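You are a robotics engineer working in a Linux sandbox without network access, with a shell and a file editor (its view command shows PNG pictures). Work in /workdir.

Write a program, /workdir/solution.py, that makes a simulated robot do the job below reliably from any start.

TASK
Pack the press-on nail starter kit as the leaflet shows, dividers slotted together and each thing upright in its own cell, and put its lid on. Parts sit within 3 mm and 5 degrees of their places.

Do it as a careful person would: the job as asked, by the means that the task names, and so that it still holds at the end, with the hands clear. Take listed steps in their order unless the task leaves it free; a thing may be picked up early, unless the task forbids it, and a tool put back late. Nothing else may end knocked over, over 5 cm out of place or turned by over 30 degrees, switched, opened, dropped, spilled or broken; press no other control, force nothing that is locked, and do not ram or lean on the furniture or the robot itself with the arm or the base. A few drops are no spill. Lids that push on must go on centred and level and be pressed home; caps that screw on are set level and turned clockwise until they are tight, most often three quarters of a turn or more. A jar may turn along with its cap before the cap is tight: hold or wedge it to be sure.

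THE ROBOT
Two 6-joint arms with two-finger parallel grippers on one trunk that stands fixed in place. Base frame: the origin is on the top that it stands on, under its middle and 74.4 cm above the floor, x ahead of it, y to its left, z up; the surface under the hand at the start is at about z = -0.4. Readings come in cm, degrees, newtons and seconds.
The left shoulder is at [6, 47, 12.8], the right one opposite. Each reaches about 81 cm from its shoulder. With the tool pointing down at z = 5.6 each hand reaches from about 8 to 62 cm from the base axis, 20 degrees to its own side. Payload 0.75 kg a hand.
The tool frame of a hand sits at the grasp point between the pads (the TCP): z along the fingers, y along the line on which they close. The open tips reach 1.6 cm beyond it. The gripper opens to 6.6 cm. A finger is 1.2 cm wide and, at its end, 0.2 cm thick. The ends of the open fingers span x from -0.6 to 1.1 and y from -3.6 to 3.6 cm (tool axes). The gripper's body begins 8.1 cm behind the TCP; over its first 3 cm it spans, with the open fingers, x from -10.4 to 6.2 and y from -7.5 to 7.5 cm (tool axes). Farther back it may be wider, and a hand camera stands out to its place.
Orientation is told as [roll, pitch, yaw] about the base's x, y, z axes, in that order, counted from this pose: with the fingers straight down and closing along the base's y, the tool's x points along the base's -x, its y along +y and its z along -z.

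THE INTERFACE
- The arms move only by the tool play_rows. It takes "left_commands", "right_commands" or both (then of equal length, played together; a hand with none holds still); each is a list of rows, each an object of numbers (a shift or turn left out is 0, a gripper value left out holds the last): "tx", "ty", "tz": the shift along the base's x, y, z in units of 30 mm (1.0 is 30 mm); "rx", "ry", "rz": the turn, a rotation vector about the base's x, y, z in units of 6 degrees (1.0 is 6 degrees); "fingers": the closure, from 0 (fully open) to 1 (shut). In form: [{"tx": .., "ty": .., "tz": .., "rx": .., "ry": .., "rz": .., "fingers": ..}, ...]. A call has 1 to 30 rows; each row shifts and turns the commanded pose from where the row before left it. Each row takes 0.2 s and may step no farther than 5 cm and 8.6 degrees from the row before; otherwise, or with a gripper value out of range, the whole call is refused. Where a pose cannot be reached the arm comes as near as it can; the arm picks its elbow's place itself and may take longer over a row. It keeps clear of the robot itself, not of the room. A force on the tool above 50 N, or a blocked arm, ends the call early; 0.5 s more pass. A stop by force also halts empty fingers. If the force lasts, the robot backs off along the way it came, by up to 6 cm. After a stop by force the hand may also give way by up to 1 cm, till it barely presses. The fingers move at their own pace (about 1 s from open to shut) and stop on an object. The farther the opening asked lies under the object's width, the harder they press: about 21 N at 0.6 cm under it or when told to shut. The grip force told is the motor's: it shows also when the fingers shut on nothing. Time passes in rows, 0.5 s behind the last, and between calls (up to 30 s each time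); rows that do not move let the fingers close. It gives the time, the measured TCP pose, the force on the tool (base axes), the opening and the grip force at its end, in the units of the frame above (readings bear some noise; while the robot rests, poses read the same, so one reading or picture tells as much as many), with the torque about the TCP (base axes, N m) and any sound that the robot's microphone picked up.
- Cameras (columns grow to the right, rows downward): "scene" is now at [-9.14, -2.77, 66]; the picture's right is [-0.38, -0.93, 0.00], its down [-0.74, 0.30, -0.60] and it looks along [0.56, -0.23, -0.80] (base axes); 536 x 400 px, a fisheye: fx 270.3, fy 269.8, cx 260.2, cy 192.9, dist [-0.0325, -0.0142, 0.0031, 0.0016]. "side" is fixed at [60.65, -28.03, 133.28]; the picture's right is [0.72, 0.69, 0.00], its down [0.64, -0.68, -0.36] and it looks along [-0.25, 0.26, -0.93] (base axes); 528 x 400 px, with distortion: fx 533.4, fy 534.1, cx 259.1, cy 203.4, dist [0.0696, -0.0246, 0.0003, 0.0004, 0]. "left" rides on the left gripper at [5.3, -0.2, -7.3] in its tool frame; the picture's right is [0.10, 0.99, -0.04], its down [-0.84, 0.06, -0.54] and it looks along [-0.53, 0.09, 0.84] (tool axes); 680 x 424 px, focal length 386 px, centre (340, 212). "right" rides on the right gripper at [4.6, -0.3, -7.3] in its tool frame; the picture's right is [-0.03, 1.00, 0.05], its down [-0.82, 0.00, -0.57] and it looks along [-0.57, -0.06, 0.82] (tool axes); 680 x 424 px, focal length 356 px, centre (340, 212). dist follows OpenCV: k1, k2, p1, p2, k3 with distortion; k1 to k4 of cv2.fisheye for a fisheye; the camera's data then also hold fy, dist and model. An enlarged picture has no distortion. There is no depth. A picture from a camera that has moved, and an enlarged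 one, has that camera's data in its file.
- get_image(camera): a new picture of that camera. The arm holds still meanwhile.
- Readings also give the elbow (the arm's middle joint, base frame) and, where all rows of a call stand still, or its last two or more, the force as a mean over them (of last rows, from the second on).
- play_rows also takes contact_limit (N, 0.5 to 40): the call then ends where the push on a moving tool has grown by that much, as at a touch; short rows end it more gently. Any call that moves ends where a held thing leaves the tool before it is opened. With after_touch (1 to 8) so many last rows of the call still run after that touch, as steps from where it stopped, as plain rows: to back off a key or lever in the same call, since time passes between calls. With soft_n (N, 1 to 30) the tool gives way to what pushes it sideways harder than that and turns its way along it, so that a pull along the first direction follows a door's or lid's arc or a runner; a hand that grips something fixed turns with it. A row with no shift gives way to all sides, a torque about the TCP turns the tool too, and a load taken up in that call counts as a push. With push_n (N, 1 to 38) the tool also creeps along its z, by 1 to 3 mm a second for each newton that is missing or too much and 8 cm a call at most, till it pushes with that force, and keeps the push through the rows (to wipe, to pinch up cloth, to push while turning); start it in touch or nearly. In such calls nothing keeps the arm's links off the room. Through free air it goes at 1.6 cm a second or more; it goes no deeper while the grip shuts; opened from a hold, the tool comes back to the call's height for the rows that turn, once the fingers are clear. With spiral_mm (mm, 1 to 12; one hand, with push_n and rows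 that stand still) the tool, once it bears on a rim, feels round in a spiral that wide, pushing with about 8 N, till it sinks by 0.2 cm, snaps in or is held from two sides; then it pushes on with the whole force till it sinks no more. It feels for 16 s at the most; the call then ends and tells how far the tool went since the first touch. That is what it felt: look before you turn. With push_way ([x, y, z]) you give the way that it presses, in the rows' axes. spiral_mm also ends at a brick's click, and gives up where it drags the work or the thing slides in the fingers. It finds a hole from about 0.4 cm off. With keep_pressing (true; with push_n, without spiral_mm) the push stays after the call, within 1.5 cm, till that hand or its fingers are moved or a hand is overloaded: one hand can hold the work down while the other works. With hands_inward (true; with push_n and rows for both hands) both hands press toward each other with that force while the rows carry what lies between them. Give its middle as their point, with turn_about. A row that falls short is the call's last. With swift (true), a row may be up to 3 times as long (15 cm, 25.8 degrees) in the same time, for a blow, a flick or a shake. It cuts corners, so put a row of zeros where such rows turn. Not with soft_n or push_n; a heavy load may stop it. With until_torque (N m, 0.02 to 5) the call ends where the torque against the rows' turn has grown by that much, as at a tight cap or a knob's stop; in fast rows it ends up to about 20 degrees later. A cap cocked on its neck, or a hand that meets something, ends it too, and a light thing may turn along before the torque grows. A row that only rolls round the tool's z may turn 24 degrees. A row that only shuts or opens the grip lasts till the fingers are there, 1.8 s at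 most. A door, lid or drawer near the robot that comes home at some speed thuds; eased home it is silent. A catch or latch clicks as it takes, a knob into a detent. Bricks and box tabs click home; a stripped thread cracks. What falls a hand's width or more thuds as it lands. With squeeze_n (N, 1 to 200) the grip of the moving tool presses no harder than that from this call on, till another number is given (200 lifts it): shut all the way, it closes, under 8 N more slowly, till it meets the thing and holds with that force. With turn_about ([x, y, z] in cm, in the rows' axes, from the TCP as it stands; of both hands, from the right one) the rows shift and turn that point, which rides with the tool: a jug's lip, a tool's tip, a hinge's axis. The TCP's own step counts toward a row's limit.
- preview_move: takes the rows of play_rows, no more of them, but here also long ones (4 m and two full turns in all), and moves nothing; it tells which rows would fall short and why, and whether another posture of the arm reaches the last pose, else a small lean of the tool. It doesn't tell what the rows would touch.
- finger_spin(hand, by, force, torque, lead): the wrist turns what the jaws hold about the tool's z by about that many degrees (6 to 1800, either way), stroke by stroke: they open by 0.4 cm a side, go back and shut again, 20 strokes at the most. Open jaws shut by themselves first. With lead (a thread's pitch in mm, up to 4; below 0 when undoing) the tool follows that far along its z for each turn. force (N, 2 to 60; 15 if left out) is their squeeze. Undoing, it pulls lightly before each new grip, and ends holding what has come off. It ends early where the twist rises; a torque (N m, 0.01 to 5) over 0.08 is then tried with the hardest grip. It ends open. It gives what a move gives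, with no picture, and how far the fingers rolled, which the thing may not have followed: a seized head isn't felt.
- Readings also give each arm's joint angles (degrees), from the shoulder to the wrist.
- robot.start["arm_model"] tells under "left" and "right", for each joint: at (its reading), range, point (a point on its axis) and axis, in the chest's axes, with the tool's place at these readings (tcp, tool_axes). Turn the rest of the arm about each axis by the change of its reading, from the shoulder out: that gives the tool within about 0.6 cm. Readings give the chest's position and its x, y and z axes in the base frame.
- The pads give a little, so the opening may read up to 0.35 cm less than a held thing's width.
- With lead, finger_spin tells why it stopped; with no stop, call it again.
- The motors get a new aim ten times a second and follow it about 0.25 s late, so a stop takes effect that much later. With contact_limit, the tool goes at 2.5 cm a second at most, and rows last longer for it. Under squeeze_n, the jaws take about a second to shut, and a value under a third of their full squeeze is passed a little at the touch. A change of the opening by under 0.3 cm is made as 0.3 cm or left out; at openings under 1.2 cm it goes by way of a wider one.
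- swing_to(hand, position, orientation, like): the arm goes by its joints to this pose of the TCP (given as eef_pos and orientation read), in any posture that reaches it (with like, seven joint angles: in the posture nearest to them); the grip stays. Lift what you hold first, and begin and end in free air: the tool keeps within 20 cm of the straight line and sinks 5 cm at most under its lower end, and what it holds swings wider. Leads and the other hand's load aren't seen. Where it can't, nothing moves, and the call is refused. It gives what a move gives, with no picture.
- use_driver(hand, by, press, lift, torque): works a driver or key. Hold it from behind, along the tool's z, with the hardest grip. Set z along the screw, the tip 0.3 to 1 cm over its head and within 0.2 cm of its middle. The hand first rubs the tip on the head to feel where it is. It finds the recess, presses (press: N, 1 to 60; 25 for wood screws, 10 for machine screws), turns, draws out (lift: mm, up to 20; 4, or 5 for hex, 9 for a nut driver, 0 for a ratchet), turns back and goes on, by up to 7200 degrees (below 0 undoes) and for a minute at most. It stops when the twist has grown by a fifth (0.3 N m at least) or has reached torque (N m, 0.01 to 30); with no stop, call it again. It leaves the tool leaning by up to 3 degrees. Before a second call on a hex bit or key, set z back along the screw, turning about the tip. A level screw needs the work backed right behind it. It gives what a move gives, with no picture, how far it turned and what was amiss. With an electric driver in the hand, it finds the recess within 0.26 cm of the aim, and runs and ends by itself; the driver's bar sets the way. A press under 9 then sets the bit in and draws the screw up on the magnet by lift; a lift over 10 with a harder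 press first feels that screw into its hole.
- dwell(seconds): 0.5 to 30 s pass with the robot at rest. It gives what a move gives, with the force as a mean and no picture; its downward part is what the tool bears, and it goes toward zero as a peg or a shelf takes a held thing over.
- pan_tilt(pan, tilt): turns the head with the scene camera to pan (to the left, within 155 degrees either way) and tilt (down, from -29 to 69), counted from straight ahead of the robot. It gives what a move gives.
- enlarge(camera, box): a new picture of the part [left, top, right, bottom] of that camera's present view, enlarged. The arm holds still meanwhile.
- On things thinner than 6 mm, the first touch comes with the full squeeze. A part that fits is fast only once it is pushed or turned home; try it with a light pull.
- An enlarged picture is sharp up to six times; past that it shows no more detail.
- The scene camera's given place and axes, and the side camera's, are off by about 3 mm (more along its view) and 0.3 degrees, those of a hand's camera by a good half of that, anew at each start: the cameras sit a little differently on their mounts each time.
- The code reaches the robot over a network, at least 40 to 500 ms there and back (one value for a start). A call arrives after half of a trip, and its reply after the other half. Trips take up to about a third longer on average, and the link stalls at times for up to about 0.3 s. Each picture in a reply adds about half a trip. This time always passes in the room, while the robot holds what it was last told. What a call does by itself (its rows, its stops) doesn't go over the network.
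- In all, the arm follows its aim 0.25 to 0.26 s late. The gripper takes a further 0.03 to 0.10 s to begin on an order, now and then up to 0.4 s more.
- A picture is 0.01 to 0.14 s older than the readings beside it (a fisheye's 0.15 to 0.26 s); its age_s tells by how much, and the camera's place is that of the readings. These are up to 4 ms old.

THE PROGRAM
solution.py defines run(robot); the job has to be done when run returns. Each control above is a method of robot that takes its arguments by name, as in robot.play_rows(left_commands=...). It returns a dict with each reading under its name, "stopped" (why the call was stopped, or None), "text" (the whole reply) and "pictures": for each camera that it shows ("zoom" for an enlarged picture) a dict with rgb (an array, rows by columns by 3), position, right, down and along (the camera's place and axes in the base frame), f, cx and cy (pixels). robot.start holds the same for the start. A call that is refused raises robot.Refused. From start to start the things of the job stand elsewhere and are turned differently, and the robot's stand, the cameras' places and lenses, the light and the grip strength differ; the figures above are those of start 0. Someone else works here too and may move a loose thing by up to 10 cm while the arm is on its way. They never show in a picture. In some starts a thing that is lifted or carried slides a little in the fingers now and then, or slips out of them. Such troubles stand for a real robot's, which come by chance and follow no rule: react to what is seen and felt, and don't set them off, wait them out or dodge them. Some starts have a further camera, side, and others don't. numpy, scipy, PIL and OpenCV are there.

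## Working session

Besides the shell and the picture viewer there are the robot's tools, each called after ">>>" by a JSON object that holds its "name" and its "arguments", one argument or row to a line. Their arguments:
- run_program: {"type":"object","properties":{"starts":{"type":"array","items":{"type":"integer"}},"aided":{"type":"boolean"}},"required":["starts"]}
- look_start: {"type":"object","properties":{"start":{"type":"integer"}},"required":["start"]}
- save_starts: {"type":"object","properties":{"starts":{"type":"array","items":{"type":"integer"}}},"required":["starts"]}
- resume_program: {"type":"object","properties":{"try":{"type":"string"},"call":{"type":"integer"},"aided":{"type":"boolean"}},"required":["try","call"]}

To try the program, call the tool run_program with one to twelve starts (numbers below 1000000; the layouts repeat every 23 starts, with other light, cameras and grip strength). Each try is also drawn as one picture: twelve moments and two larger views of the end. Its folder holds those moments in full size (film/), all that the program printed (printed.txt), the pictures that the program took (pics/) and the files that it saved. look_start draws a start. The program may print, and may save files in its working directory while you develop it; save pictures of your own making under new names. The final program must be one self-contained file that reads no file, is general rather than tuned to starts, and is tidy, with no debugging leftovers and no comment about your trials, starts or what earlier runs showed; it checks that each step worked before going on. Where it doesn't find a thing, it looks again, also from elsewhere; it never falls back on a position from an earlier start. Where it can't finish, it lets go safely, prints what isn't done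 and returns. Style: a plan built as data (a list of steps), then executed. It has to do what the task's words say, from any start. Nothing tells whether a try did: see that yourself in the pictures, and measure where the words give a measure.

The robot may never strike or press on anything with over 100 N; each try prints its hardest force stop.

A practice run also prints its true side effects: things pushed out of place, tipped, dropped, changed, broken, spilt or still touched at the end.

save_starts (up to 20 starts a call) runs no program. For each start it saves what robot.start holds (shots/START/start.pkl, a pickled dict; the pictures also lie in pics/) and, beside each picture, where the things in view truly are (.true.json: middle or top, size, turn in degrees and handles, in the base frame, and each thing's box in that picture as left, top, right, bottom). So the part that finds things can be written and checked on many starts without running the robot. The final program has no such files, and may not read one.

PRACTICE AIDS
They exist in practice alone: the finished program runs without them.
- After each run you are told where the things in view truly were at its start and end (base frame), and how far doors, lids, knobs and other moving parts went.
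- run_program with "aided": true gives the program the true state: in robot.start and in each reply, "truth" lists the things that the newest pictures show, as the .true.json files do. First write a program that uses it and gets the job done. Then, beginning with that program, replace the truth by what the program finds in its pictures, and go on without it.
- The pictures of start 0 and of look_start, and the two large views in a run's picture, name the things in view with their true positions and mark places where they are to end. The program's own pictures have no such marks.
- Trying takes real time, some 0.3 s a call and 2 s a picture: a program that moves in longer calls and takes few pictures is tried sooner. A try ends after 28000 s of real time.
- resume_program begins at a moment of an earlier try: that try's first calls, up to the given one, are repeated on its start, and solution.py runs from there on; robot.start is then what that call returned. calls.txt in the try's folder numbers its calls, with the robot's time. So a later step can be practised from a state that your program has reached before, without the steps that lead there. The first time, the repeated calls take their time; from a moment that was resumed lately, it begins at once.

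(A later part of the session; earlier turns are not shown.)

```bash
cd /workdir && cat src/35_survey.py src/dbg.py; cat tools/build.sh; ls tools runs
```

```text
# ---------------------------------------------------------------- finding things

# The least presence at which a part counts as found.
PRESENT = 0.17
# The plates and turrets of the arms, and the foot and post of the head camera.
STANDS = Shape([block((-18, 17), (s * 35.5, s * 58), (-0.5, 0.5)) for s in SIDES]
               + [block((-2, 14), (s * 39, s * 55), (0, 16)) for s in SIDES]
               + [block((-5, 5), (-5, 5), (-0.5, 2)), prism([(-3, 0), (3, 0), (-5, 50), (-10, 50)], (-3, 3), None)])


class Head:
    """The head camera. It stays still, so all its pictures share one frame and one colour balance."""

    def __init__(self, robot, pan, tilt):
        self.robot = robot
        robot.pan_tilt(pan=pan, tilt=tilt)
        self.lens = robot.get_image(camera="scene")["pictures"]["scene"]
        self.reference = None

    def enlarged(self, points):
        lens = self.lens
        local = (np.asarray(points) - lens["position"]) @ np.array([lens["right"], lens["down"], lens["along"]]).T
        matrix = np.array([[lens["f"], 0, lens["cx"]], [0, lens["fy"], lens["cy"]], [0, 0, 1]])
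        pixels = cv2.fisheye.distortPoints((local[:, :2] / local[:, 2:])[None], matrix, np.array(lens["dist"]))[0]
        size = np.array(lens["rgb"].shape[1::-1])
        half = np.clip(np.ptp(pixels, axis=0).max() / 2 + 4, 32, size.min() / 2)
        middle = np.clip((pixels.min(0) + pixels.max(0)) / 2, half, size - half)
        box = [int(edge) for edge in np.r_[middle - half, middle + half]]
        return self.robot.enlarge(camera="scene", box=box)["pictures"]["zoom"]

    def zoom(self, points):
        """A view that shows these points as large as it can."""
        return self.balanced(View(self.enlarged(points)))

    def balanced(self, view):
        """The view, with the exposure and colour balance of the last panorama."""
        pixels = square_grid(250, 10) + view.size / 2
        there = self.reference.project(view.on_plane(pixels, 0))
        known = lookup(self.reference.clear, there) > 0.99
        if known.any():
            view.rgb *= np.median((lookup(self.reference.rgb, there) / (lookup(view.rgb, pixels) + 0.1))[known], 0)
        return view

    def panorama(self):
        """One sharp view of the whole work area, balanced so that the leaflet's paper is white."""
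        tiles = [block((2, 72), (-46, 46), (0, 26))[0]]
        tiles += [block(x, y, (0, 4))[0] for x in ((6, 37), (35, 76)) for y in ((-44, -15), (-16, 15), (14, 44))]
        view = stitch([self.enlarged(tile) for tile in tiles])
        (left, top), (right, bottom) = np.maximum(view.project([(58, 20, 26), (48, -25, 6)]), 0).astype(int)
        rgb = view.rgb[top:bottom, left:right].reshape(-1, 3)
        view.rgb *= COLOURS["paper"] / np.median(rgb[rgb.sum(1) >= np.percentile(rgb.sum(1), 70)], 0)
        self.reference = copy.deepcopy(view)
        for solid in STANDS.solids:
            view.hide(solid, 2)
        return view


def stitch(pictures, f=800):
    """Joins enlarged pictures into one; the first must cover the others."""
    canvas = {**pictures[0], "f": f, "cx": 0.5, "cy": 0.5}
    corners = View(canvas).project([(2, -47, 0), (2, 47, 0), (72, 0, 28)])
    origin, size = corners.min(0), np.ptp(corners, axis=0).astype(int)
    layers = []
    for picture in pictures:
        ratio, rgb = f / picture["f"], picture["rgb"].astype(np.float32)
        warp = np.c_[np.eye(2) * ratio, -origin - ratio * (np.array([picture["cx"], picture["cy"]]) - 0.5)]
        layers.append((cv2.warpAffine(rgb, warp, size, borderMode=cv2.BORDER_REPLICATE),
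                       cv2.warpAffine(np.ones(rgb.shape[:2]), warp, size) > 0.99))
    whole = layers[0][0].copy()
    for rgb, covered in layers[1:]:
        whole[covered] = rgb[covered] * np.median((layers[0][0][covered] + 1) / (rgb[covered] + 1), 0)
    return View({**canvas, "rgb": whole, "cx": 0.5 - origin[0], "cy": 0.5 - origin[1]})


def likeness(seen, wanted):
    """0 to 1: how alike two tones are. Hue counts most, then saturation, then brightness."""
    saturation, hue = norm(wanted[..., 1:]), unit(wanted[..., 1:])
    miss = seen - wanted
    paler = (miss[..., 1:] * hue).sum(-1) / (0.05 + 0.28 * saturation)
    off_hue = (miss[..., 1] * hue[..., 1] - miss[..., 2] * hue[..., 0]) / (0.05 + 0.12 * saturation)
    return np.exp(-0.5 * ((miss[..., 0] / 0.35) ** 2 + paler ** 2 + off_hue ** 2))


def map_pixels(view, z, cell=MAP_CELL):
    """Where the cells of a level map at height z are in a view. Rows run along y, columns along x."""
    x, y = (np.arange(low, low + size, cell) for low, size in zip(MAP_CORNER, MAP_SIZE))
    return view.project(np.stack(np.meshgrid(x, y, [z]), -1)[:, :, 0])


def uncovered(view, bodies, margin=1):
    """The view's clear pixels that none of the bodies covers."""
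    other = copy.copy(view)
    other.clear = view.clear.copy()
    for body in bodies:
        other.hide(apply(body.world(), body.shape.points), margin)
    return other.clear


def map_ground(scene, view):
    """Notes the tone of the table and trays, as the background of the things on them."""
    pixels = np.clip(map_pixels(view, scene.table), 0, view.size - 1)
    rgb = np.clip(lookup(view.rgb, pixels), 0, 255).astype(np.uint8)
    covered = lookup(uncovered(view, scene.bodies, 4), pixels) < 0.99
    scene.ground = tone(cv2.medianBlur(cv2.inpaint(rgb, covered.astype(np.uint8), 3, cv2.INPAINT_NS), 13))


def shown_pixels(scene, view, body):
    """Sample pixels where a view should show a body with its load, their expected tones, and the share not hidden."""
    corners = view.project(np.vstack([apply(other.world(), other.shape.points) for other in scene.load(body)]))
    pixels = corners.min(0) + (square_grid(0.5, 0.03) + 0.5) * np.ptp(corners, axis=0)
    own, tones = scene.render(view, pixels, scene.load(body))
    shown = (own < scene.render(view, pixels, scene.others(body))[0]) & (lookup(view.clear, pixels) > 0.99)
    return pixels[shown], tones[shown], shown.sum() / max(np.isfinite(own).sum(), 1)


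def learn_tones(scene, view, body):
    """Notes how the body's materials look in today's light."""
    pixels, _, _ = shown_pixels(scene, view, body)
    pose = body.world()
    _, solid, normal = body.shape.cast(apply(inverse(pose), view.world()[:3, 3]), view.rays(pixels) @ pose[:3, :3])
    seen, materials = tone(lookup(view.rgb, pixels)), np.array(body.shape.materials)[solid]
    for material, face in itertools.product(set(materials), (0, 1)):
        chosen = (materials == material) & ((normal @ pose[2, :3] < 0.5) == face)
        if chosen.sum() >= 12:
            scene.tones[material][face] += 0.7 * (np.median(seen[chosen], 0) - scene.tones[material][face])


def presence(scene, view, body):
    """0 to 1: how well a head view shows the body where it is thought to be, in outline and colour."""
    pixels, tones, _ = shown_pixels(scene, view, body)
    edges = scene.all_edges(view, body, 3)
    if len(pixels) < 5 or len(edges.local) < 10:
        return 0.0
    weight, normal = support(view, edges), placed(view, edges)[2]
    both_ways = np.linalg.det(normal.T * weight @ normal) / np.linalg.det(normal.T @ normal + np.eye(2))
    return np.sqrt(abs(both_ways) * likeness(tone(lookup(view.rgb, pixels)), tones).mean())


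def ground_level(scene, view, body):
    """The height of what a body stands on: the table, or a tray, which is paler."""
    points = apply(body.world(), body.shape.points)[:, :2].astype(np.float32)
    middle, size, angle = cv2.minAreaRect(points)
    corners = cv2.boxPoints((middle, np.add(size, 1.2), angle))
    ring = np.linspace(corners, np.roll(corners, 1, 0), 15).reshape(-1, 2)
    pixels = view.project(np.c_[ring, np.full(len(ring), scene.table + TRAY / 2)])
    pixels = pixels[lookup(uncovered(view, scene.bodies + [body]), pixels) > 0.99]
    wood = np.median(scene.ground[44:164, 10:26].reshape(-1, 3), 0)[1:]
    on_tray = len(pixels) and np.mean(tone(lookup(view.rgb, pixels))[:, 1:] @ wood < 0.65 * wood @ wood) > 0.35
    return scene.table + TRAY * body.scale * bool(on_tray)


def patch_score(chart, cell, half, yaw):
    """How much a rectangle of these half sizes stands out at each place of a map."""
    grid = square_grid(norm(half) + 2.5, cell)
    side = round(len(grid) ** 0.5)
    ahead, aside = (np.abs(grid @ at(yaw=yaw)[:2, :2]) - half).T.reshape(2, side, side)
    inside = (ahead <= 0) & (aside <= 0)
    around = ((ahead > 0) & (ahead < 2.5) & (aside <= 0)) | ((ahead <= 0) & (aside > 0.2) & (aside < 0.5))
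    return cv2.filter2D(chart, -1, (inside - 0.6 * around) / inside.sum(), borderType=cv2.BORDER_CONSTANT)


def pattern_score(scene, view, chart, cell, z, part, pose):
    """How much each place of a map of tones at height z looks like the part does in this pose."""
    part.pose = pose
    grid = square_grid(1.3 * part.shape.radius, cell) + pose[:2, 3]
    side = round(len(grid) ** 0.5)
    depth, wanted = scene.render(view, view.project(np.c_[grid, np.full(len(grid), z)]), scene.load(part))
    weight = (np.isfinite(depth) / np.isfinite(depth).sum()).reshape(side, side)
    wanted_mean = weight.ravel() @ wanted
    wanted = cv2.GaussianBlur((wanted - wanted_mean).reshape(side, side, 3) * (weight > 0)[..., None], (0, 0), 0.7)
    wanted -= np.tensordot(weight, wanted)
    mean = cv2.filter2D(chart, -1, weight)
    variance = cv2.filter2D(norm(chart) ** 2, -1, weight) - norm(mean) ** 2
    shared = sum(cv2.filter2D(chart[..., k], -1, weight * wanted[..., k]) for k in range(3))
    return 2 * shared / (variance + np.sum(weight * norm(wanted) ** 2)) * likeness(mean, wanted_mean) ** 0.15


def guesses(scene, view, part, stance, yaws):
    """Likely poses of a part in this stance, best first: by its pattern, colour or thin bright top."""
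    size = np.ptp(apply(stance, part.shape.points), axis=0)
    faint = part.kind is SHORT_DIVIDER and size[1] < 1
    half, tones = np.maximum(size[:2] / 2, 0.14 if faint else 0.5), tone(view.rgb)
    free = uncovered(view, scene.others(part))
    if len(set(part.shape.materials)) > 1:
        cell, z, count = part.shape.radius / 18, scene.table + 0.7 * size[2], 4
        pixels = map_pixels(view, z, cell)
        chart = lookup(cv2.GaussianBlur(tones, (0, 0), 6 * cell), pixels)
        poses = [at(40, 0, scene.table, yaw) @ stance for yaw in yaws]
        scores = (pattern_score(scene, view, chart, cell, z, part, pose) * lookup(free, pixels) for pose in poses)
    else:
        marks = likeness(tones, np.average(scene.tones[part.shape.materials[0]], 0, (size[1], size[2] / 2)))
        cell, foot, count = min(half[1], 0.25), scene.table + TRAY, 4
        chart = np.mean([lookup(marks * free, map_pixels(view, foot + share * size[2], cell))
                         for share in (0.25, 0.5, 0.75)], 0, np.float32)
        if faint:
            ridge = cv2.morphologyEx(np.log(view.rgb.min(2) + 12), cv2.MORPH_TOPHAT, np.ones((7, 7)))
            chart *= np.minimum(lookup(ridge * free, map_pixels(view, foot + size[2], cell)) / 0.12, 1)
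            count = 10
        scores = (patch_score(chart, cell, half, yaw) for yaw in yaws)
    best = best_yaw = 0
    for yaw, score in zip(yaws, scores):
        best, best_yaw = np.maximum(best, score), np.where(score > best, yaw, best_yaw)
    for _ in range(count):
        row, column = np.unravel_index(best.argmax(), best.shape)
        yaw = float(best_yaw[row, column])
        yield at(*(MAP_CORNER + cell * np.array([column, row])), scene.table + TRAY / 2, yaw) @ stance
        cv2.ellipse(best, ((float(column), float(row)), 2.4 * half / cell, yaw / DEG), 0, -1)


def fit_level(scene, view, part, shift, height, yaw, reaches=(8, 5, 3, 2)):
    """Fits a part that stays level, with its load, to one view."""
    free = {part: spread(part, shift, height, 0, yaw)}
    fit(scene, [(view, body) for body in scene.bulk(part)], free, reaches)


def settle(scene, view, part, reach, turns):
    """Brings a part from a rough place to where its edges agree best with a head view."""
    start, middle = part.world(), part.middle()
    pixels_per_cm = view.f / norm(middle - view.world()[:3, 3])
    pitch = max(reach * pixels_per_cm / 8, 1)
    slope_map, shifts = slopes(view, 0.6 * pitch), square_grid(reach * pixels_per_cm, pitch)
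    best = (0, start)
    for yaw in turns:
        part.place(at(*middle, yaw) @ at(*-middle) @ start)
        edges = scene.all_edges(view, part, 3 + part.shape.radius)
        if len(edges.local) > 5:
            _, pixels, normal = placed(view, edges)
            scores = edge_scores(slope_map, pixels + shifts[:, None], normal, edges.step)
            if scores.max() > best[0]:
                there = view.on_plane(view.project(middle) + shifts[scores.argmax()], middle[2])
                best = (scores.max(), at(*there - middle) @ part.world())
    part.place(best[1])
    fit_level(scene, view, part, 2, 0.04 * part.shape.radius, 0.2, np.linspace(2 * pitch + 1, 2, 4))


def stances(part, fallen):
    """Poses in which a part can rest, with the middle of its footprint at the origin."""
    poses = [twist([0, 0, 0, s * np.pi / 2, 0, 0]) for s in SIDES] if fallen else [np.eye(4)]
    spans = [apply(pose, part.shape.points) for pose in poses]
    return [at(*-(span.min(0) + span.max(0))[:2] / 2, -span[:, 2].min()) @ pose for pose, span in zip(poses, spans)]


def set_height(view, part, level):
    """Slides a part along the line of sight until it rests at this level. Returns the change of distance."""
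    eye, foot = view.world()[:3, 3], apply(part.pose, part.shape.points)[:, 2].min()
    ratio = (eye[2] - level) / (eye[2] - foot)
    part.pose = at(*(ratio - 1) * (np.r_[part.middle()[:2], foot] - eye)) @ part.pose
    return ratio


def find(scene, view, part, fallen=False):
    """Looks for a part all over a head view. Leaves it at the best place and returns its presence."""
    thin = part.shape.high[1] < 0.5 and not fallen
    turns = {0: 1, 4: 2}.get(part.kind.turns, 1) if fallen else part.kind.turns
    step = (3 if thin else 10) * DEG
    yaws = np.arange(-np.pi, 2 * np.pi / turns - np.pi, step) if turns else [0]
    trials = step * np.arange(-5, 5, 0.5) if part.kind.turns == 4 else step * np.arange(-1.5, 2, 0.5)
    best = (0.0, part.pose)
    for stance in stances(part, fallen):
        for part.pose in guesses(scene, view, part, stance, yaws):
            settle(scene, view, part, (0.3 if thin else 1.2) + 0.1 * part.shape.radius, trials if turns else [0])
            best = max(best, (presence(scene, view, part), part.pose), key=lambda entry: entry[0])
            if best[0] > 0.5:
                break
    part.pose = best[1]
    return best[0]


def find_leaflet(scene, view, leaflet):
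    leaflet.pose = next(guesses(scene, view, leaflet, np.eye(4), np.arange(-135, -44, 5) * DEG))
    settle(scene, view, leaflet, 6, np.arange(-10, 11, 2.5) * DEG)
    fit(scene, [(view, leaflet)], {leaflet: spread(leaflet, 4, 3, 0.5 * DEG, 0.1)}, (12, 8, 6, 4, 3, 2))
    return support(view, scene.edges(view, leaflet), 2.5).mean()


def size_up(scene, view, part):
    """Gives a part the size at which, looking the same, it stands on the table."""
    fit_level(scene, view, part, 3, 3, 0.1, (5, 3, 2, 2))
    eye = view.world()[:3, 3]
    ratio = (eye[2] - scene.table) / (eye[2] - part.pose[2, 3])
    part.pose = at(*(ratio - 1) * (part.pose[:3, 3] - eye)) @ part.pose
    part.resize(part.scale * ratio)


# ---- development wrapper: logs every call
import pickle as _pk, time as _tm, os as _os, traceback as _tb
np.set_printoptions(precision=2,suppress=True,linewidth=250,floatmode='fixed',legacy='1.25')
class _Rec:
    def __init__(s, robot):
        s._r=robot; s.Refused=robot.Refused; s.start=robot.start; s.log=[('start',{},s._strip(robot.start))]; s.t0=_tm.time()
    def _strip(s,r):
        d={k:v for k,v in r.items() if k!='pictures'}
        d['pictures']={c:{a:b for a,b in p.items() if a!='rgb'} for c,p in r.get('pictures',{}).items()}
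        return d
    def __getattr__(s,name):
        f=getattr(s._r,name)
        def g(**kw):
            try: r=f(**kw)
            except s.Refused as e:
                s.log.append((name,kw,{'refused':str(e)})); raise
            d=s._strip(r); d['wall']=_tm.time()-s.t0
            s.log.append((name,kw,d))
            if r.get('stopped'): _T('STOPPED',r['stopped'])
            for l in r.get('text','').split('\n'):
                if 'sound' in l or 'heard' in l: _T('SOUND',l)
            return r
        return g
_G={'trace':[],'hook':None,'fit':None}
def _T(*a): _G['trace'].append(f"{len(_G['rec'].log)-1} "+' '.join('%.2f'%x if isinstance(x,(float,np.floating)) else str(x) for x in a))
def _d(P):
    d=untwist(P); return '[%.1f %.1f %.1f|%.1f %.1f %.1f]'%(*d[:3]*10,*d[3:]/DEG)
def _wrap(cls,name,f):
    o=getattr(cls,name); setattr(cls,name,lambda *a,**k:f(o,*a,**k))
_fit=fit
def fit(scene,sights,free,*a,**k):
    if len(free)>1: _G['fit']=sights
    return _fit(scene,sights,free,*a,**k)
_pres=presence
def presence(scene,view,body):
    r=_pres(scene,view,body); _G.setdefault('pres',{})[body.name]=r; return r
def _i(P):
    d=untwist(P); return '[%.0f %.0f %.0f|%.0f %.0f %.0f]'%tuple(np.rint(np.r_[d[:3]*10,d[3:]/DEG])+0.0)
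def _rel(job,p):
    M=inverse(job.goal(_G['steps'][p.name]).world())@p.world()
    M=M@at(yaw=-yaw_of(M)) if not p.kind.turns else min(alike(p,M),key=lambda P:abs(yaw_of(P)))
    return M
def _look(o,job,arm,parts,*a,**k):
    t=arm.tool.pose; b=[p.pose for p in parts]; _G['fit']=None; _G['pres']={}; _G['job']=job
    try: return o(job,arm,parts,*a,**k)
    finally:
        S=_G['fit'] or []; V=list(dict.fromkeys(v for v,_ in S))
        def sup(v,p):
            s=support(v,job.scene.edges(v,p),2); return '%d'%(100*s.mean()) if len(s)>8 else '-'
        def ch(P):
            d=untwist(P); return _i(P) if norm(d[:3])>.15 or norm(d[3:])>1.2*DEG else ''
        _T(' look',_i(inverse(t)@arm.tool.pose) if norm((t-arm.tool.pose)[:3,3])>.15 else '',
           *[f"{p.name[:3]}{ch(p.pose@inverse(q) if p is arm.held else inverse(q)@p.pose)} {'/'.join(sup(v,p) for v in V)}{' p%d'%(100*_G['pres'][p.name]) if p.name in _G['pres'] else ''}" for p,q in list(zip(parts,b))[-3:]],
           'rel'+_i(_rel(job,parts[-1]))+_true(job,parts[-1]) if len(parts)>=2 and parts[-1].name in _G['steps'] else '')
        if _G['hook']: _G['hook'](job,arm,parts,S,V)
_wrap(Bench,'look',_look); _G['steps']={}
def _co(o,job,step,*a):
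    _G['steps'][step.part]=step; _G['job']=job; _T('STEP',step.part); return o(job,step,*a)
_wrap(Job,'carry_out',_co)
def _ts(o,job,*a,**k):
    b={n:p.world() for n,p in job.parts.items()}; _G['pres']={}; _G['job']=job
    try: return o(job,*a,**k)
    finally:
        _T('STOCK','missing',[p.name for p in job.missing()],'moved',[(n,p.middle().round(1).tolist(),round(p.world()[2,2],1)) for n,p in job.parts.items() if norm((p.world()-b[n])[:3,3])>.4],
           *[f"{n[:3]}{_i(_rel(job,job.parts[n]))}p{100*_G['pres'].get(n,0):.0f}" for n in list(_G['steps'])[_G.get('k',0):]])
_wrap(Bench,'take_stock',_ts)
def _cp(o,job,*a,**k):
    _G['k']=len(_G['steps']); return o(job,*a,**k)
_wrap(Job,'complete',_cp)
def _pick(o,job,part,route):
    f=lambda P:'(%.0f %.0f yaw %.0f bend %.0f)'%(*P[:2,3],yaw_of(P@DOWN)/DEG,route.arm.calibration.solve(P)[2]/DEG)
    _T('pick',route.arm.hand,route.cost,'tilt %.0f'%(np.arccos(min(1,-route.grasp.pose[2,2]))/DEG),f(route.source@route.grasp.pose),f(route.destination@route.grasp.pose)); return o(job,part,route)
_wrap(Job,'pick',_pick)
def _al(o,arm,pose,points,play,offset=np.eye(4),*a,**k):
    n=len(_G['rec'].log); r=o(arm,pose,points,play,offset,*a,**k); n=len(_G['rec'].log)-n
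    if n>5: _T('  align',n,_i(inverse(pose)@arm.tool.pose@offset))
    return r
_wrap(Arm,'align',_al)
def _sf(o,arm,*a,**k):
    t=arm.tool.pose; r=o(arm,*a,**k); _T('  grip',float(arm.opening)); return r
_wrap(Arm,'shut',_sf)
def _lg(o,job,*a,**k):
    _T('  letgo'); return o(job,*a,**k)
_wrap(Job,'let_go',_lg)
_fs=follow_slide
def follow_slide(scene,views,part,*a):
    b=part.pose; r=_fs(scene,views,part,*a)
    d=getattr(scene,'debug',(1,0,0))[:3]
    if part.pose is not b or d[1]>3+1.1*d[0]: _T('  SLIDE','%.0f>%.0f/%d'%d,_i(inverse(b)@part.pose) if part.pose is not b else 'no')
    return r
_ti=Trouble.__init__
def _tr(s,*a): _T('TROUBLE',*a); _ti(s,*a)
Trouble.__init__=_tr
_run=run
def run(robot):
    rec=_G['rec']=_Rec(robot)
    try: _run(rec)
    except Exception as e: _T('CRASH','' if isinstance(e,Trouble) else ' < '.join(f'{f.name}:{f.lineno}' for f in _tb.extract_tb(e.__traceback__)[::-1][:8])+repr(e)); print('CRASH',repr(e)[:200])
    finally:
        open('trace.txt','w').write('\n'.join(_G['trace'])+'\n')
        _pk.dump(rec.log,open('log.pkl','wb')); print('wall',round(_tm.time()-rec.t0),'cpu',round(_tm.process_time()))
_TN={'starter kit box':'box','bow lid':'lid','mini glue bottle':'glue','mini oil bottle':'oil','mini buffer block':'buffer block','mini lotion bottle':'lotion','base coat bottle':'base coat','top coat bottle':'top coat','mini remover bottle':'remover','glitter vial':'glitter','nail case':'red case'}
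def _true(job,p):
    L=[t for n,k,r in _G['rec'].log[-2:] for t in r.get('truth',[])]
    B=[t for t in L if t['name']=='starter kit box']; Q=[t for t in L if p.name.startswith(_TN.get(t['name'],t['name'])) or (t['name']=='nail case' and 'case' in p.name)]
    if not B or not Q or p.name=='blue case': return ''
    b=B[-1]; q=min(Q,key=lambda t:norm(t['centre']-p.middle()))
    want=apply(inverse(job.parts['box'].world())@job.goal(_G['steps'][p.name]).world(),p.shape.middle)
    G=inverse(job.parts['box'].world())@job.goal(_G['steps'][p.name]).world()
    d=(apply(inverse(at(*b['centre'][:2],b['foot_top_z'][0],b['yaw']*DEG)),q['centre'])-want*b['size'][0]/19/p.scale)@G[:3,:3]
    return 'T[%.0f %.0f %.0f|%d]'%(*np.rint(d*10)+0.0,q.get('tilt',0))
cd /workdir; cat src/[0-9]*.py > final.py; cat final.py src/dbg.py > solution.py; python3 -m py_compile solution.py && wc -l final.py
runs:
002_start1
004_start0
005_start0
006_start1
006_start5
006_start6
006_start8
007_start10
007_start11
007_start12
007_start13
007_start15
007_start16
007_start2
007_start3
007_start4
007_start7
007_start9
008_start0
009_start2
009_start3
009_start7
010_start3
011_start3
012_start2
012_start3
012_start4
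012_start7
013_start2
013_start3
013_start4
013_start7
014_start2
014_start3
014_start7
015_start2
015_start3
015_start7
016_start0
016_start1
016_start10
016_start4
016_start5
016_start6
016_start8
016_start9

tools:
ba.py
brief.py
build.sh
calls.py
dev.py
dry.py
e1.py
e2.py
e3.py
e4.py
ed.py
eng.py
held.py
id2.py
id3.py
id4.py
id5.py
ident.py
kin.py
load.py
mont.py
mos.py
moves.py
pshapes.py
replay.py
slips.py
snap.py
t1.py
t10.py
t11.py
t12.py
t13.py
t14.py
t15.py
t16.py
t2.py
t3.py
t4.py
t5.py
t6.py
t7.py
t8.py
t9.py
truth.py
```

View /workdir/pics/m.png

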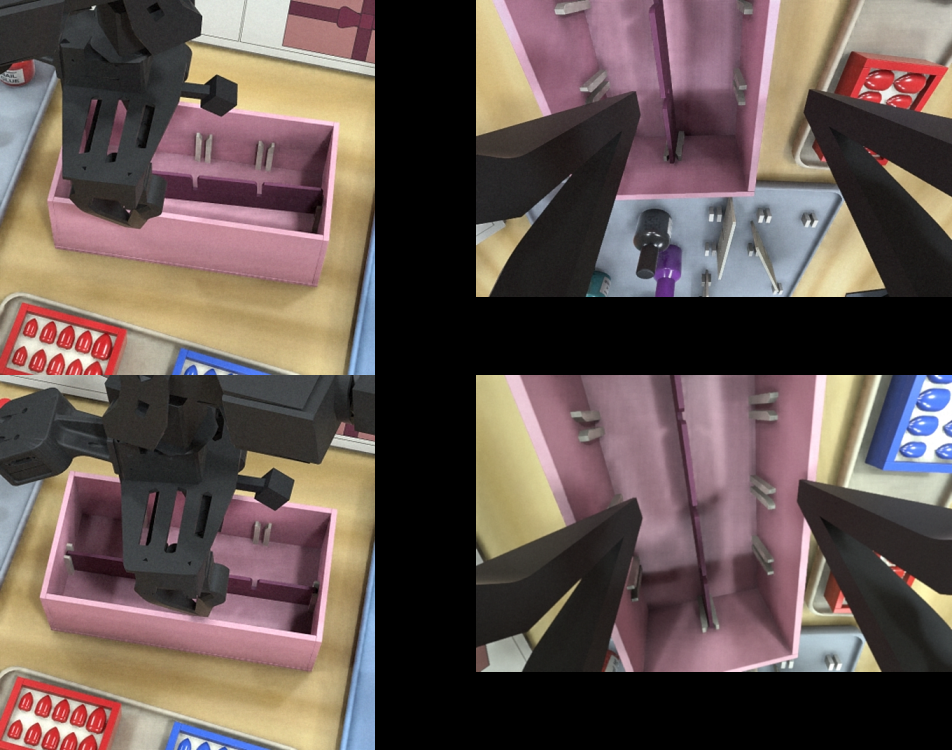

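```bash
cd /workdir && cat tools/brief.py tools/calls.py tools/slips.py tools/ed.py; python3 tools/brief.py runs/016_start1 runs/016_start5 | cut -c1-260
```

```text
"""one line per step of a trace, with what is unusual"""
import sys,re
for d in sys.argv[1:]:
    print('==',d); out=''; last=''
    for l in open(d+'/trace.txt'):
        l=l.rstrip(); n,_,t=l.partition(' '); t=t.strip()
        if t.startswith('STEP'):
            out+=last+f'\n{n} {t[5:8]}{t[-1] if t[-1].isdigit() else ""}'; last=''
        elif t.startswith('pick'):
            w=t.split(); out+=f' {w[1][0].upper()}{w[4]}'+(f' c{float(w[2]):.0f}' if float(w[2])>5 else '')
        elif t.startswith('look'):
            m=re.search(r'rel\[(\S+) (\S+) (\S+)\|(\S+) (\S+) (\S+)\](T\[(\S+) (\S+) (\S+)\|(\S+)\])?',t)
            if m:
                r=[float(x) for x in m.groups()[:6]]
                last=' ='+m.group(0)[3:] if max(map(abs,r))>1 or (m.group(7) and max(abs(float(x)) for x in m.groups()[7:])>1) else ''
                if m.group(7):
                    T=[float(x) for x in m.groups()[7:]]
                    if max(abs(a-b) for a,b in zip(r[:3],T))>2.5 or abs((r[3]**2+r[4]**2)**.5-T[3])>3: out+=f' !{n}'+m.group(0)[3:]
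            b=re.search(r'box\[(\S+) (\S+) (\S+)\|(\S+) (\S+) (\S+)\]',t)
            if b and out and max(abs(float(x)) for x in b.groups()[:2])>2.5: out+=f' {n}box({b.group(1)},{b.group(2)})'
        elif t.startswith('STOCK'):
            if not t.startswith('STOCK missing [] moved []'): out+=f' <{n} {t[6:150]}>'
        elif t.startswith(('SLIDE','imprint','TROUBLE','CRASH','STOPPED','SOUND')): out+=f' <{n} {t[:200]}>'
    L=(out+last).strip().split('\n'); print(' | '.join(x if len(x)<60 else '\n'+x[:520]+'\n' for x in L).replace('\n | \n','\n'))
import pickle,sys,numpy as np
L=pickle.load(open(sys.argv[1]+'/log.pkl','rb')); name=sys.argv[2]
for i in range(int(sys.argv[3]),int(sys.argv[4])+1):
    n,k,r=L[i]
    if n=='play_rows':
        h='left' if 'left_commands' in k else 'right'; p=np.array(r[h+'_eef_pos'])
        t=min([t for t in r['truth'] if name in t['name']],key=lambda t:np.linalg.norm(t['centre']-p))
        print(i,len(k[h+'_commands']),r['clock'],p.round(1).tolist(),'w',r[h+'_gripper_width'],'F',r[h+'_grasp_force'],'rel',(t['centre']-p).round(1).tolist(),int(t['yaw']),t['tilt'])
"""true changes of the held thing relative to the (read) tool during lifts and carries; and jumps of other things"""
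import pickle,sys,numpy as np,os
from scipy.spatial.transform import Rotation as R
np.set_printoptions(precision=1,suppress=True)
for d in sys.argv[1:]:
    if not os.path.exists(d+'/log.pkl'): continue
    L=pickle.load(open(d+'/log.pkl','rb'))
    if 'truth' not in L[0][2]: continue
    held={}; n_c=0; out=[]
    for i,(n,k,r) in enumerate(L):
        if n!='play_rows' or 'truth' not in r: continue
        h='left' if 'left_commands' in k else 'right'; rows=k[h+'_commands']
        p=np.array(r[h+'_eef_pos']); M=R.from_euler('xyz',r[h+'_orientation'],degrees=True).as_matrix()
        if 'fingers' in rows[0]:
            held.pop(h,None)
            if rows[0]['fingers']==1 and r[h+'_gripper_width']>.03:
                t=min(r['truth'],key=lambda t:np.linalg.norm(t['centre']-p+[0,0,1.5]))
                if np.linalg.norm(t['centre']-p)<5 and 'box' not in t['name']: held[h]=(t['name'],M.T@(t['centre']-p),t['tilt'],p,r[h+'_gripper_width'])
        elif h in held:
            name,rel,tilt,p0,w=held[h]
            T=[t for t in r['truth'] if t['name']==name]
            if not T: continue
            t=min(T,key=lambda t:np.linalg.norm(t['centre']-p)); new=M.T@(t['centre']-p)
            free=p[2]-p0[2]>2 or np.linalg.norm(p-p0)>6; n_c+=free
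            if free and (np.abs(new-rel).max()>.22 or (abs(t['tilt']-tilt)>2) or r['stopped']): out.append(f"  {i} {name[-12:]} d{(new-rel)*10} tilt {tilt}>{t['tilt']} w {w}>{r[h+'_gripper_width']} move {np.linalg.norm(p-p0):.0f} {'STOP' if r['stopped'] else ''}")
            held[h]=(name,new,t['tilt'],p,r[h+'_gripper_width'])
            if r['stopped']: held.pop(h)
    print(d,n_c,'carries'); print('\n'.join(out[:7])) if out else 0
import glob
def sub(old,new,count=1):
    hits=[f for f in sorted(glob.glob('/workdir/src/[0-9]*.py')) if old in open(f).read()]
    assert len(hits)==1,(hits,old[:80])
    s=open(hits[0]).read(); assert count==0 or s.count(old)==count,(s.count(old),old[:80])
    open(hits[0],'w').write(s.replace(old,new))
def redef(head,new):
    """replaces the def/class starting with head (with its indentation) by new"""
    hits=[f for f in sorted(glob.glob('/workdir/src/[0-9]*.py')) if '\n'+head in open(f).read()]
    assert len(hits)==1,(hits,head)
    L=open(hits[0]).read().split('\n'); I=[k for k,l in enumerate(L) if l.startswith(head)]; assert len(I)==1,head; i=I[0]; ind=len(head)-len(head.lstrip()); j=i+1
    while j<len(L) and (not L[j].strip() or len(L[j])-len(L[j].lstrip())>ind): j+=1
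    e=j
    while not L[j-1].strip(): j-=1
    if new.strip(): L[i:j]=new.strip('\n').split('\n')
    else: L[i:e]=[]
    open(hits[0],'w').write('\n'.join(L).rstrip('\n')+'\n')
== runs/016_start1
44 lon L0 =[0 1 8|0 -2 1]T[0 0 10|4] | 
75 lon R0 !115[0 0 -4|2 0 0]T[0 2 9|11] 115box(1,-6) =[0 0 -4|2 0 0]T[0 2 9|11]
115 lon L0 120box(1,-5) <161 missing [] moved [('short divider 3', [28.0, 20.8, 1.6], 1.0)] lon[0 0 0|0 0 0]p0>
 | 161 sho1 L0 | 196 sho2 L12 =[1 -1 3|-2 0 0]T[1 0 1|0] | 
231 sho2 R0 !252[-2 0 41|0 0 1]T[1 0 38|3] !257[-1 2 26|1 -1 -1]T[1 0 23|0] !263[-3 0 12|0 0 0]T[1 0 11|1] 263box(-1,3)
 | 269 sho3 L0 | 321 glu L12 | 354 oil L34 | 385 buf L24 | 416 lot L24 | 456 bas L0 | 486 top L12 =[0 2 0|0 0 0]T[1 1 1|0] | 515 rem L12 =[0 2 0|0 0 0]T[0 2 1|0] | 547 gli L24 | 586 upp R0 | 
625 red L0 !642[-3 -1 41|0 0 1]T[-3 2 40|2] =[0 1 0|0 0 -1]T[1 2 0|0]
660 blu R0 <676 SLIDE 309>461/822 [0 0 -5|0 0 0]> <687 STOPPED stopped in row 3 (right hand): the held thing left the tool; the commanded pose is now the measured one> <687 TROUBLE the right arm stopped: stopped in row 3 (right hand): the held thing left the t
708 blu <708 TROUBLE the blue case is not in sight> <726 missing ['blue case'] moved [('blue case', [24.6, -35.6, 2.3], -0.0)] red[1 1 0|0 0 -1]p0 blu[295 -11 -39|67 -73 -72]p2>
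726 blu <726 TROUBLE the blue case is not in sight> <744 missing ['blue case'] moved [('blue case', [24.1, -38.4, 2.3], -0.0)] red[1 1 0|0 -1 -1]p0 blu[323 -11 -39|-72 -66 66]p2>
744 blu <744 TROUBLE the blue case is not in sight> <762 missing ['blue case'] moved [('blue case', [24.6, -35.6, 2.3], -0.0)] red[1 1 0|0 -1 -1]p0 blu[277 -10 -39|-67 72 -73]p2>
762 blu <762 TROUBLE the blue case is not in sight> <762 CRASH>

== runs/016_start5
44 lon L12 | 85 sho1 L0 | 120 sho2 L12 | 155 sho3 L0 | 197 glu L0 | 225 oil L12 | 254 buf L24 | 285 lot L24 | 
324 bas L12 <333 STOPPED stopped in row 10 (left hand): the held thing left the tool; the commanded pose is now the measured one> <333 TROUBLE the left arm stopped: stopped in row 10 (left hand): the held thing left the tool; the commanded pose is now the meas
 | 346 bas L12 | 374 top L0 =[0 2 0|0 0 0]T[0 2 0|0] | 402 rem L12 | 430 gli L24 | 470 bas L12 <473 SLIDE 11>16/68 no> | 512 bas L12 | 549 upp R0 | 
587 red R0 <601 STOPPED stopped in row 1 (right hand): the held thing left the tool; the commanded pose is now the measured one> <601 TROUBLE the right arm stopped: stopped in row 1 (right hand): the held thing left the tool; the commanded pose is now the meas
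621 red <621 TROUBLE the red case is not in sight> <639 missing ['red case'] moved [('red case', [51.5, 26.1, 2.4], -0.0)] red[-254 190 -41|-63 -78 78]p1>
639 red <639 TROUBLE the red case is not in sight> <657 missing ['red case'] moved [('red case', [51.7, 24.0, 2.4], 0.0)] red[-234 194 -41|74 -61 -61]p1>
657 red <657 TROUBLE the red case is not in sight> <675 missing ['red case'] moved [('red case', [51.5, 26.2, 2.4], -0.0)] red[-255 189 -41|-64 -78 78]p0>
675 red <675 TROUBLE the red case is not in sight> <675 CRASH>
```

```bash
cd /workdir && cat tools/replay.py tools/snap.py tools/t12.py tools/mont.py; ls cache; du -sh cache runs; df -h . | tail -1
```

```text
"""replay(rundir, stop=None, hook=None) -> namespace of the run's own solution.py, fed with logged replies"""
import sys,pickle,glob,os,cv2,numpy as np
sys.path.insert(0,'/workdir/tools'); from mont import mont
class Stop(BaseException): pass
class Fake:
    class Refused(Exception): pass
    def __init__(s,d,stop):
        s.log=pickle.load(open(d+'/log.pkl','rb')); s.i=0; s.stop=stop; s.d=d
        s.files=sorted([f for f in glob.glob(d+'/pics/*.png') if not os.path.basename(f).startswith('000_')],key=lambda f:int(os.path.basename(f).split('_')[0])); s.start=s.reply(0)
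    def reply(s,i):
        r=dict(s.log[i][2]); r['pictures']={c:{**p,'rgb':cv2.imread(s.files.pop(0) if i else f'{s.d}/pics/000_{c}.png')[:,:,::-1].copy()} for c,p in r.get('pictures',{}).items()}
        return r
    def __getattr__(s,n):
        def f(**kw):
            s.i+=1
            if s.i>=len(s.log) or (s.stop and s.i>s.stop): raise Stop
            if s.log[s.i][0]!=n: print('DIVERGED at',s.i,n,s.log[s.i][0]); raise Stop
            if 'refused' in s.log[s.i][2]: raise s.Refused(s.log[s.i][2]['refused'])
            return s.reply(s.i)
        return f
def replay(d,stop=None,hook=None,src=None,pre=None):
    G={'__name__':'sol'}; exec(compile(open(src or d+'/solution.py').read(),'sol','exec'),G)
    rec=G['_G']['rec']=G['_Rec'](Fake(d,stop))
    if hook: G['_G']['hook']=lambda *a:hook(G,len(rec.log)-1,*a)
    if pre: pre(G)
    try: G['_run'](rec)
    except Stop: pass
    except G['Trouble'] as e: print('trouble',e)
    return G
def draw(G,scene,v,bodies,sc=1,crop=None):
    im=cv2.resize(np.clip(v.rgb[:,:,::-1],0,255).astype('u1'),None,fx=sc,fy=sc)
    cs,_=cv2.findContours(cv2.resize((v.clear<.5).astype('u1'),None,fx=sc,fy=sc),cv2.RETR_LIST,cv2.CHAIN_APPROX_SIMPLE); cv2.drawContours(im,cs,-1,(0,255,255),1)
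    for b in bodies:
        e=scene.edges(v,b); s=G['support'](v,e)
        for p,q in zip(G['placed'](v,e)[1],s): cv2.circle(im,tuple(int(x) for x in np.rint(((p+.5)*sc-.5)*8)),8,(0,255,0) if q>.3 else (255,0,0),-1,cv2.LINE_AA,3)
    return im
def save(ims,cols=2,sc=1,labels=None): cv2.imwrite('/workdir/pics/m.png',mont(ims,cols,sc,labels)); print('written')
if __name__=='__main__':
    d=sys.argv[1]; want=[int(x) for x in sys.argv[2].split(',')]; sc=float(sys.argv[3]) if len(sys.argv)>3 else .8; ims=[]
    def hook(G,i,job,arm,parts,S,V):
        if i in want:
            for v in V: ims.append(draw(G,job.scene,v,[p for u,p in S if u is v]))
    replay(d,max(want),hook); save(ims,2,sc)
"""snap.py runs/X ... : stores the job's state and views before each look / stock-taking in cache/X/. load(file, module) gives them back under new code."""
import sys,pickle,os,types,copy,glob,numpy as np; sys.path.insert(0,'/workdir/tools')
from replay import Fake,Stop,draw,save
def module(path='/workdir/solution.py'):
    m=types.ModuleType('sol'); sys.modules['sol']=m; exec(compile(open(path).read(),'sol','exec'),m.__dict__); return m
class P(pickle.Pickler):
    def persistent_id(s,o):
        n=type(o).__name__
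        if n in ('_Rec','Fake','Imprint'): return ('none',)
        if n=='Kind': return ('kind',[k for k,v in sys.modules['sol'].KINDS.items() if v is o][0])
        if n=='Shape': return ('none',)
        if isinstance(o,np.ndarray) and o.dtype==np.float32 and o.size>1e5: return ('arr',o.astype('f2').tobytes(),o.shape)
class U(pickle.Unpickler):
    def persistent_load(s,i):
        return None if i[0]=='none' else sys.modules['sol'].KINDS[i[1]] if i[0]=='kind' else np.frombuffer(i[1],'f2').reshape(i[2]).astype('f4')
_S={}
def load(f):
    d=U(open(f,'rb')).load(); m=sys.modules['sol']
    for p in d['job'].parts.values():
        k=(p.name,p.scale)
        if k not in _S: _S[k]={a:b for a,b in vars(m.Part(*k)).items() if a not in('pose','parent')}
        vars(p).update(_S[k])
    for k,v in m.Scene().tones.items(): d['job'].scene.tones.setdefault(k,v)
    if 'hand' in d: d['job'].head_view=lambda *a:d['head']; d['job'].hand_view=lambda *a:d['hand']
    m._G['steps']=d['steps']; m._G['rec']=types.SimpleNamespace(log=[0]*(d['i']-1)+[('',{},{'truth':d['truth']})]*2); m._G['trace']=[]
    return d
def files(pat,kind='look'): return sorted(glob.glob(f'/workdir/cache/{pat}/*_{kind}*.pkl'))
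if __name__=='__main__':
  for d in sys.argv[1:]:
    out='/workdir/cache/'+os.path.basename(d); os.makedirs(out,exist_ok=True)
    m=module(d+'/solution.py'); rec=m._G['rec']=m._Rec(Fake(d,None)); look=m.Bench.look; over=m.Bench.overview
    def dump(tag,**k):
        i=len(rec.log)-1; P(open(f'{out}/{i:04d}_{tag}.pkl','wb')).dump(dict(i=i,steps=m._G['steps'],truth=[t for n,_,r in rec.log[-(7 if tag=='stock' else 2):] for t in r.get('truth',[])],**k))
    def nl(job,arm,parts,*a,**k):
        head,hand=job.head_view(parts),job.hand_view(arm); ref=job.head.reference; job.head.reference=None
        dump('look_'+('held' if arm.held else 'free')+str(len(parts))+'_'+parts[-1].name.replace(' ',''),job=job,arm=arm,parts=parts,a=a,k=k,head=head,hand=hand); job.head.reference=ref
        job.head_view=lambda *a:head; job.hand_view=lambda *a:hand
        try: return look(job,arm,parts,*a,**k)
        finally: del job.head_view,job.hand_view
    def no(job):
        v=over(job)
        if job.scene.bodies: dump('stock',job=job,view=v)
        return v
    m.Bench.look=nl; m.Bench.overview=no
    try: m._run(rec)
    except (Stop,Exception) as e: print(d,repr(e))
"""re-runs all stored looks under the new code; prints troubles, slides and disagreements with the truth"""
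import sys,re; sys.path.insert(0,'/workdir/tools')
from snap import *
m=module(); n=0
for pat in sys.argv[1:]:
  pat,_,end=pat.partition(':')
  for f in files(pat):
    d=load(f)
    if end and d['i']>int(end): break
    try: d['job'].look(d['arm'],d['parts'],*d['a'],**(d['k'] or ({'in_free_air':True} if 'held' in f and (len(d['parts'])==1 or d['parts'][-1].world()[2,3]>6.3) else {})))
    except m.Trouble: pass
    t=' ; '.join(m._G['trace']); q=re.search(r'rel\[(\S+) (\S+) (\S+)\|.*T\[(\S+) (\S+) (\S+)\|',t); n+=1
    if 'TROUBLE' in t or re.search(r'SLIDE \S+ \[',t) or (q and max(abs(float(a)-float(b)) for a,b in zip(q.groups()[:3],q.groups()[3:]))>2.5): print(pat,t[:200])
print(n,'looks')
import sys,cv2,numpy as np
def mont(ims,cols,scale=1.0,labels=None):
    ims=[cv2.resize(i,None,fx=scale,fy=scale,interpolation=cv2.INTER_AREA if scale<1 else cv2.INTER_CUBIC) for i in ims]
    h=max(i.shape[0] for i in ims); w=max(i.shape[1] for i in ims)
    rows=(len(ims)+cols-1)//cols
    out=np.zeros((rows*h,cols*w,3),np.uint8)
    for k,i in enumerate(ims):
        out[k//cols*h:k//cols*h+i.shape[0],k%cols*w:k%cols*w+i.shape[1]]=i
        if labels:
            cv2.putText(out,str(labels[k]),(k%cols*w+4,k//cols*h+14),0,.45,(0,0,0),3)
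            cv2.putText(out,str(labels[k]),(k%cols*w+4,k//cols*h+14),0,.45,(0,255,255),1)
    return out
if __name__=='__main__':
    cols=int(sys.argv[1]); sc=float(sys.argv[2]); fs=sys.argv[3:]
    cv2.imwrite('/workdir/pics/m.png',mont([cv2.imread(f) for f in fs],cols,sc,[f.split('/')[-1][:-4] for f in fs]))
014_start2
014_start3
015_start2
015_start3
015_start7
4.1G	cache
2.7G	runs
/dev/vda        252G  8.8G   73G  11% /
```

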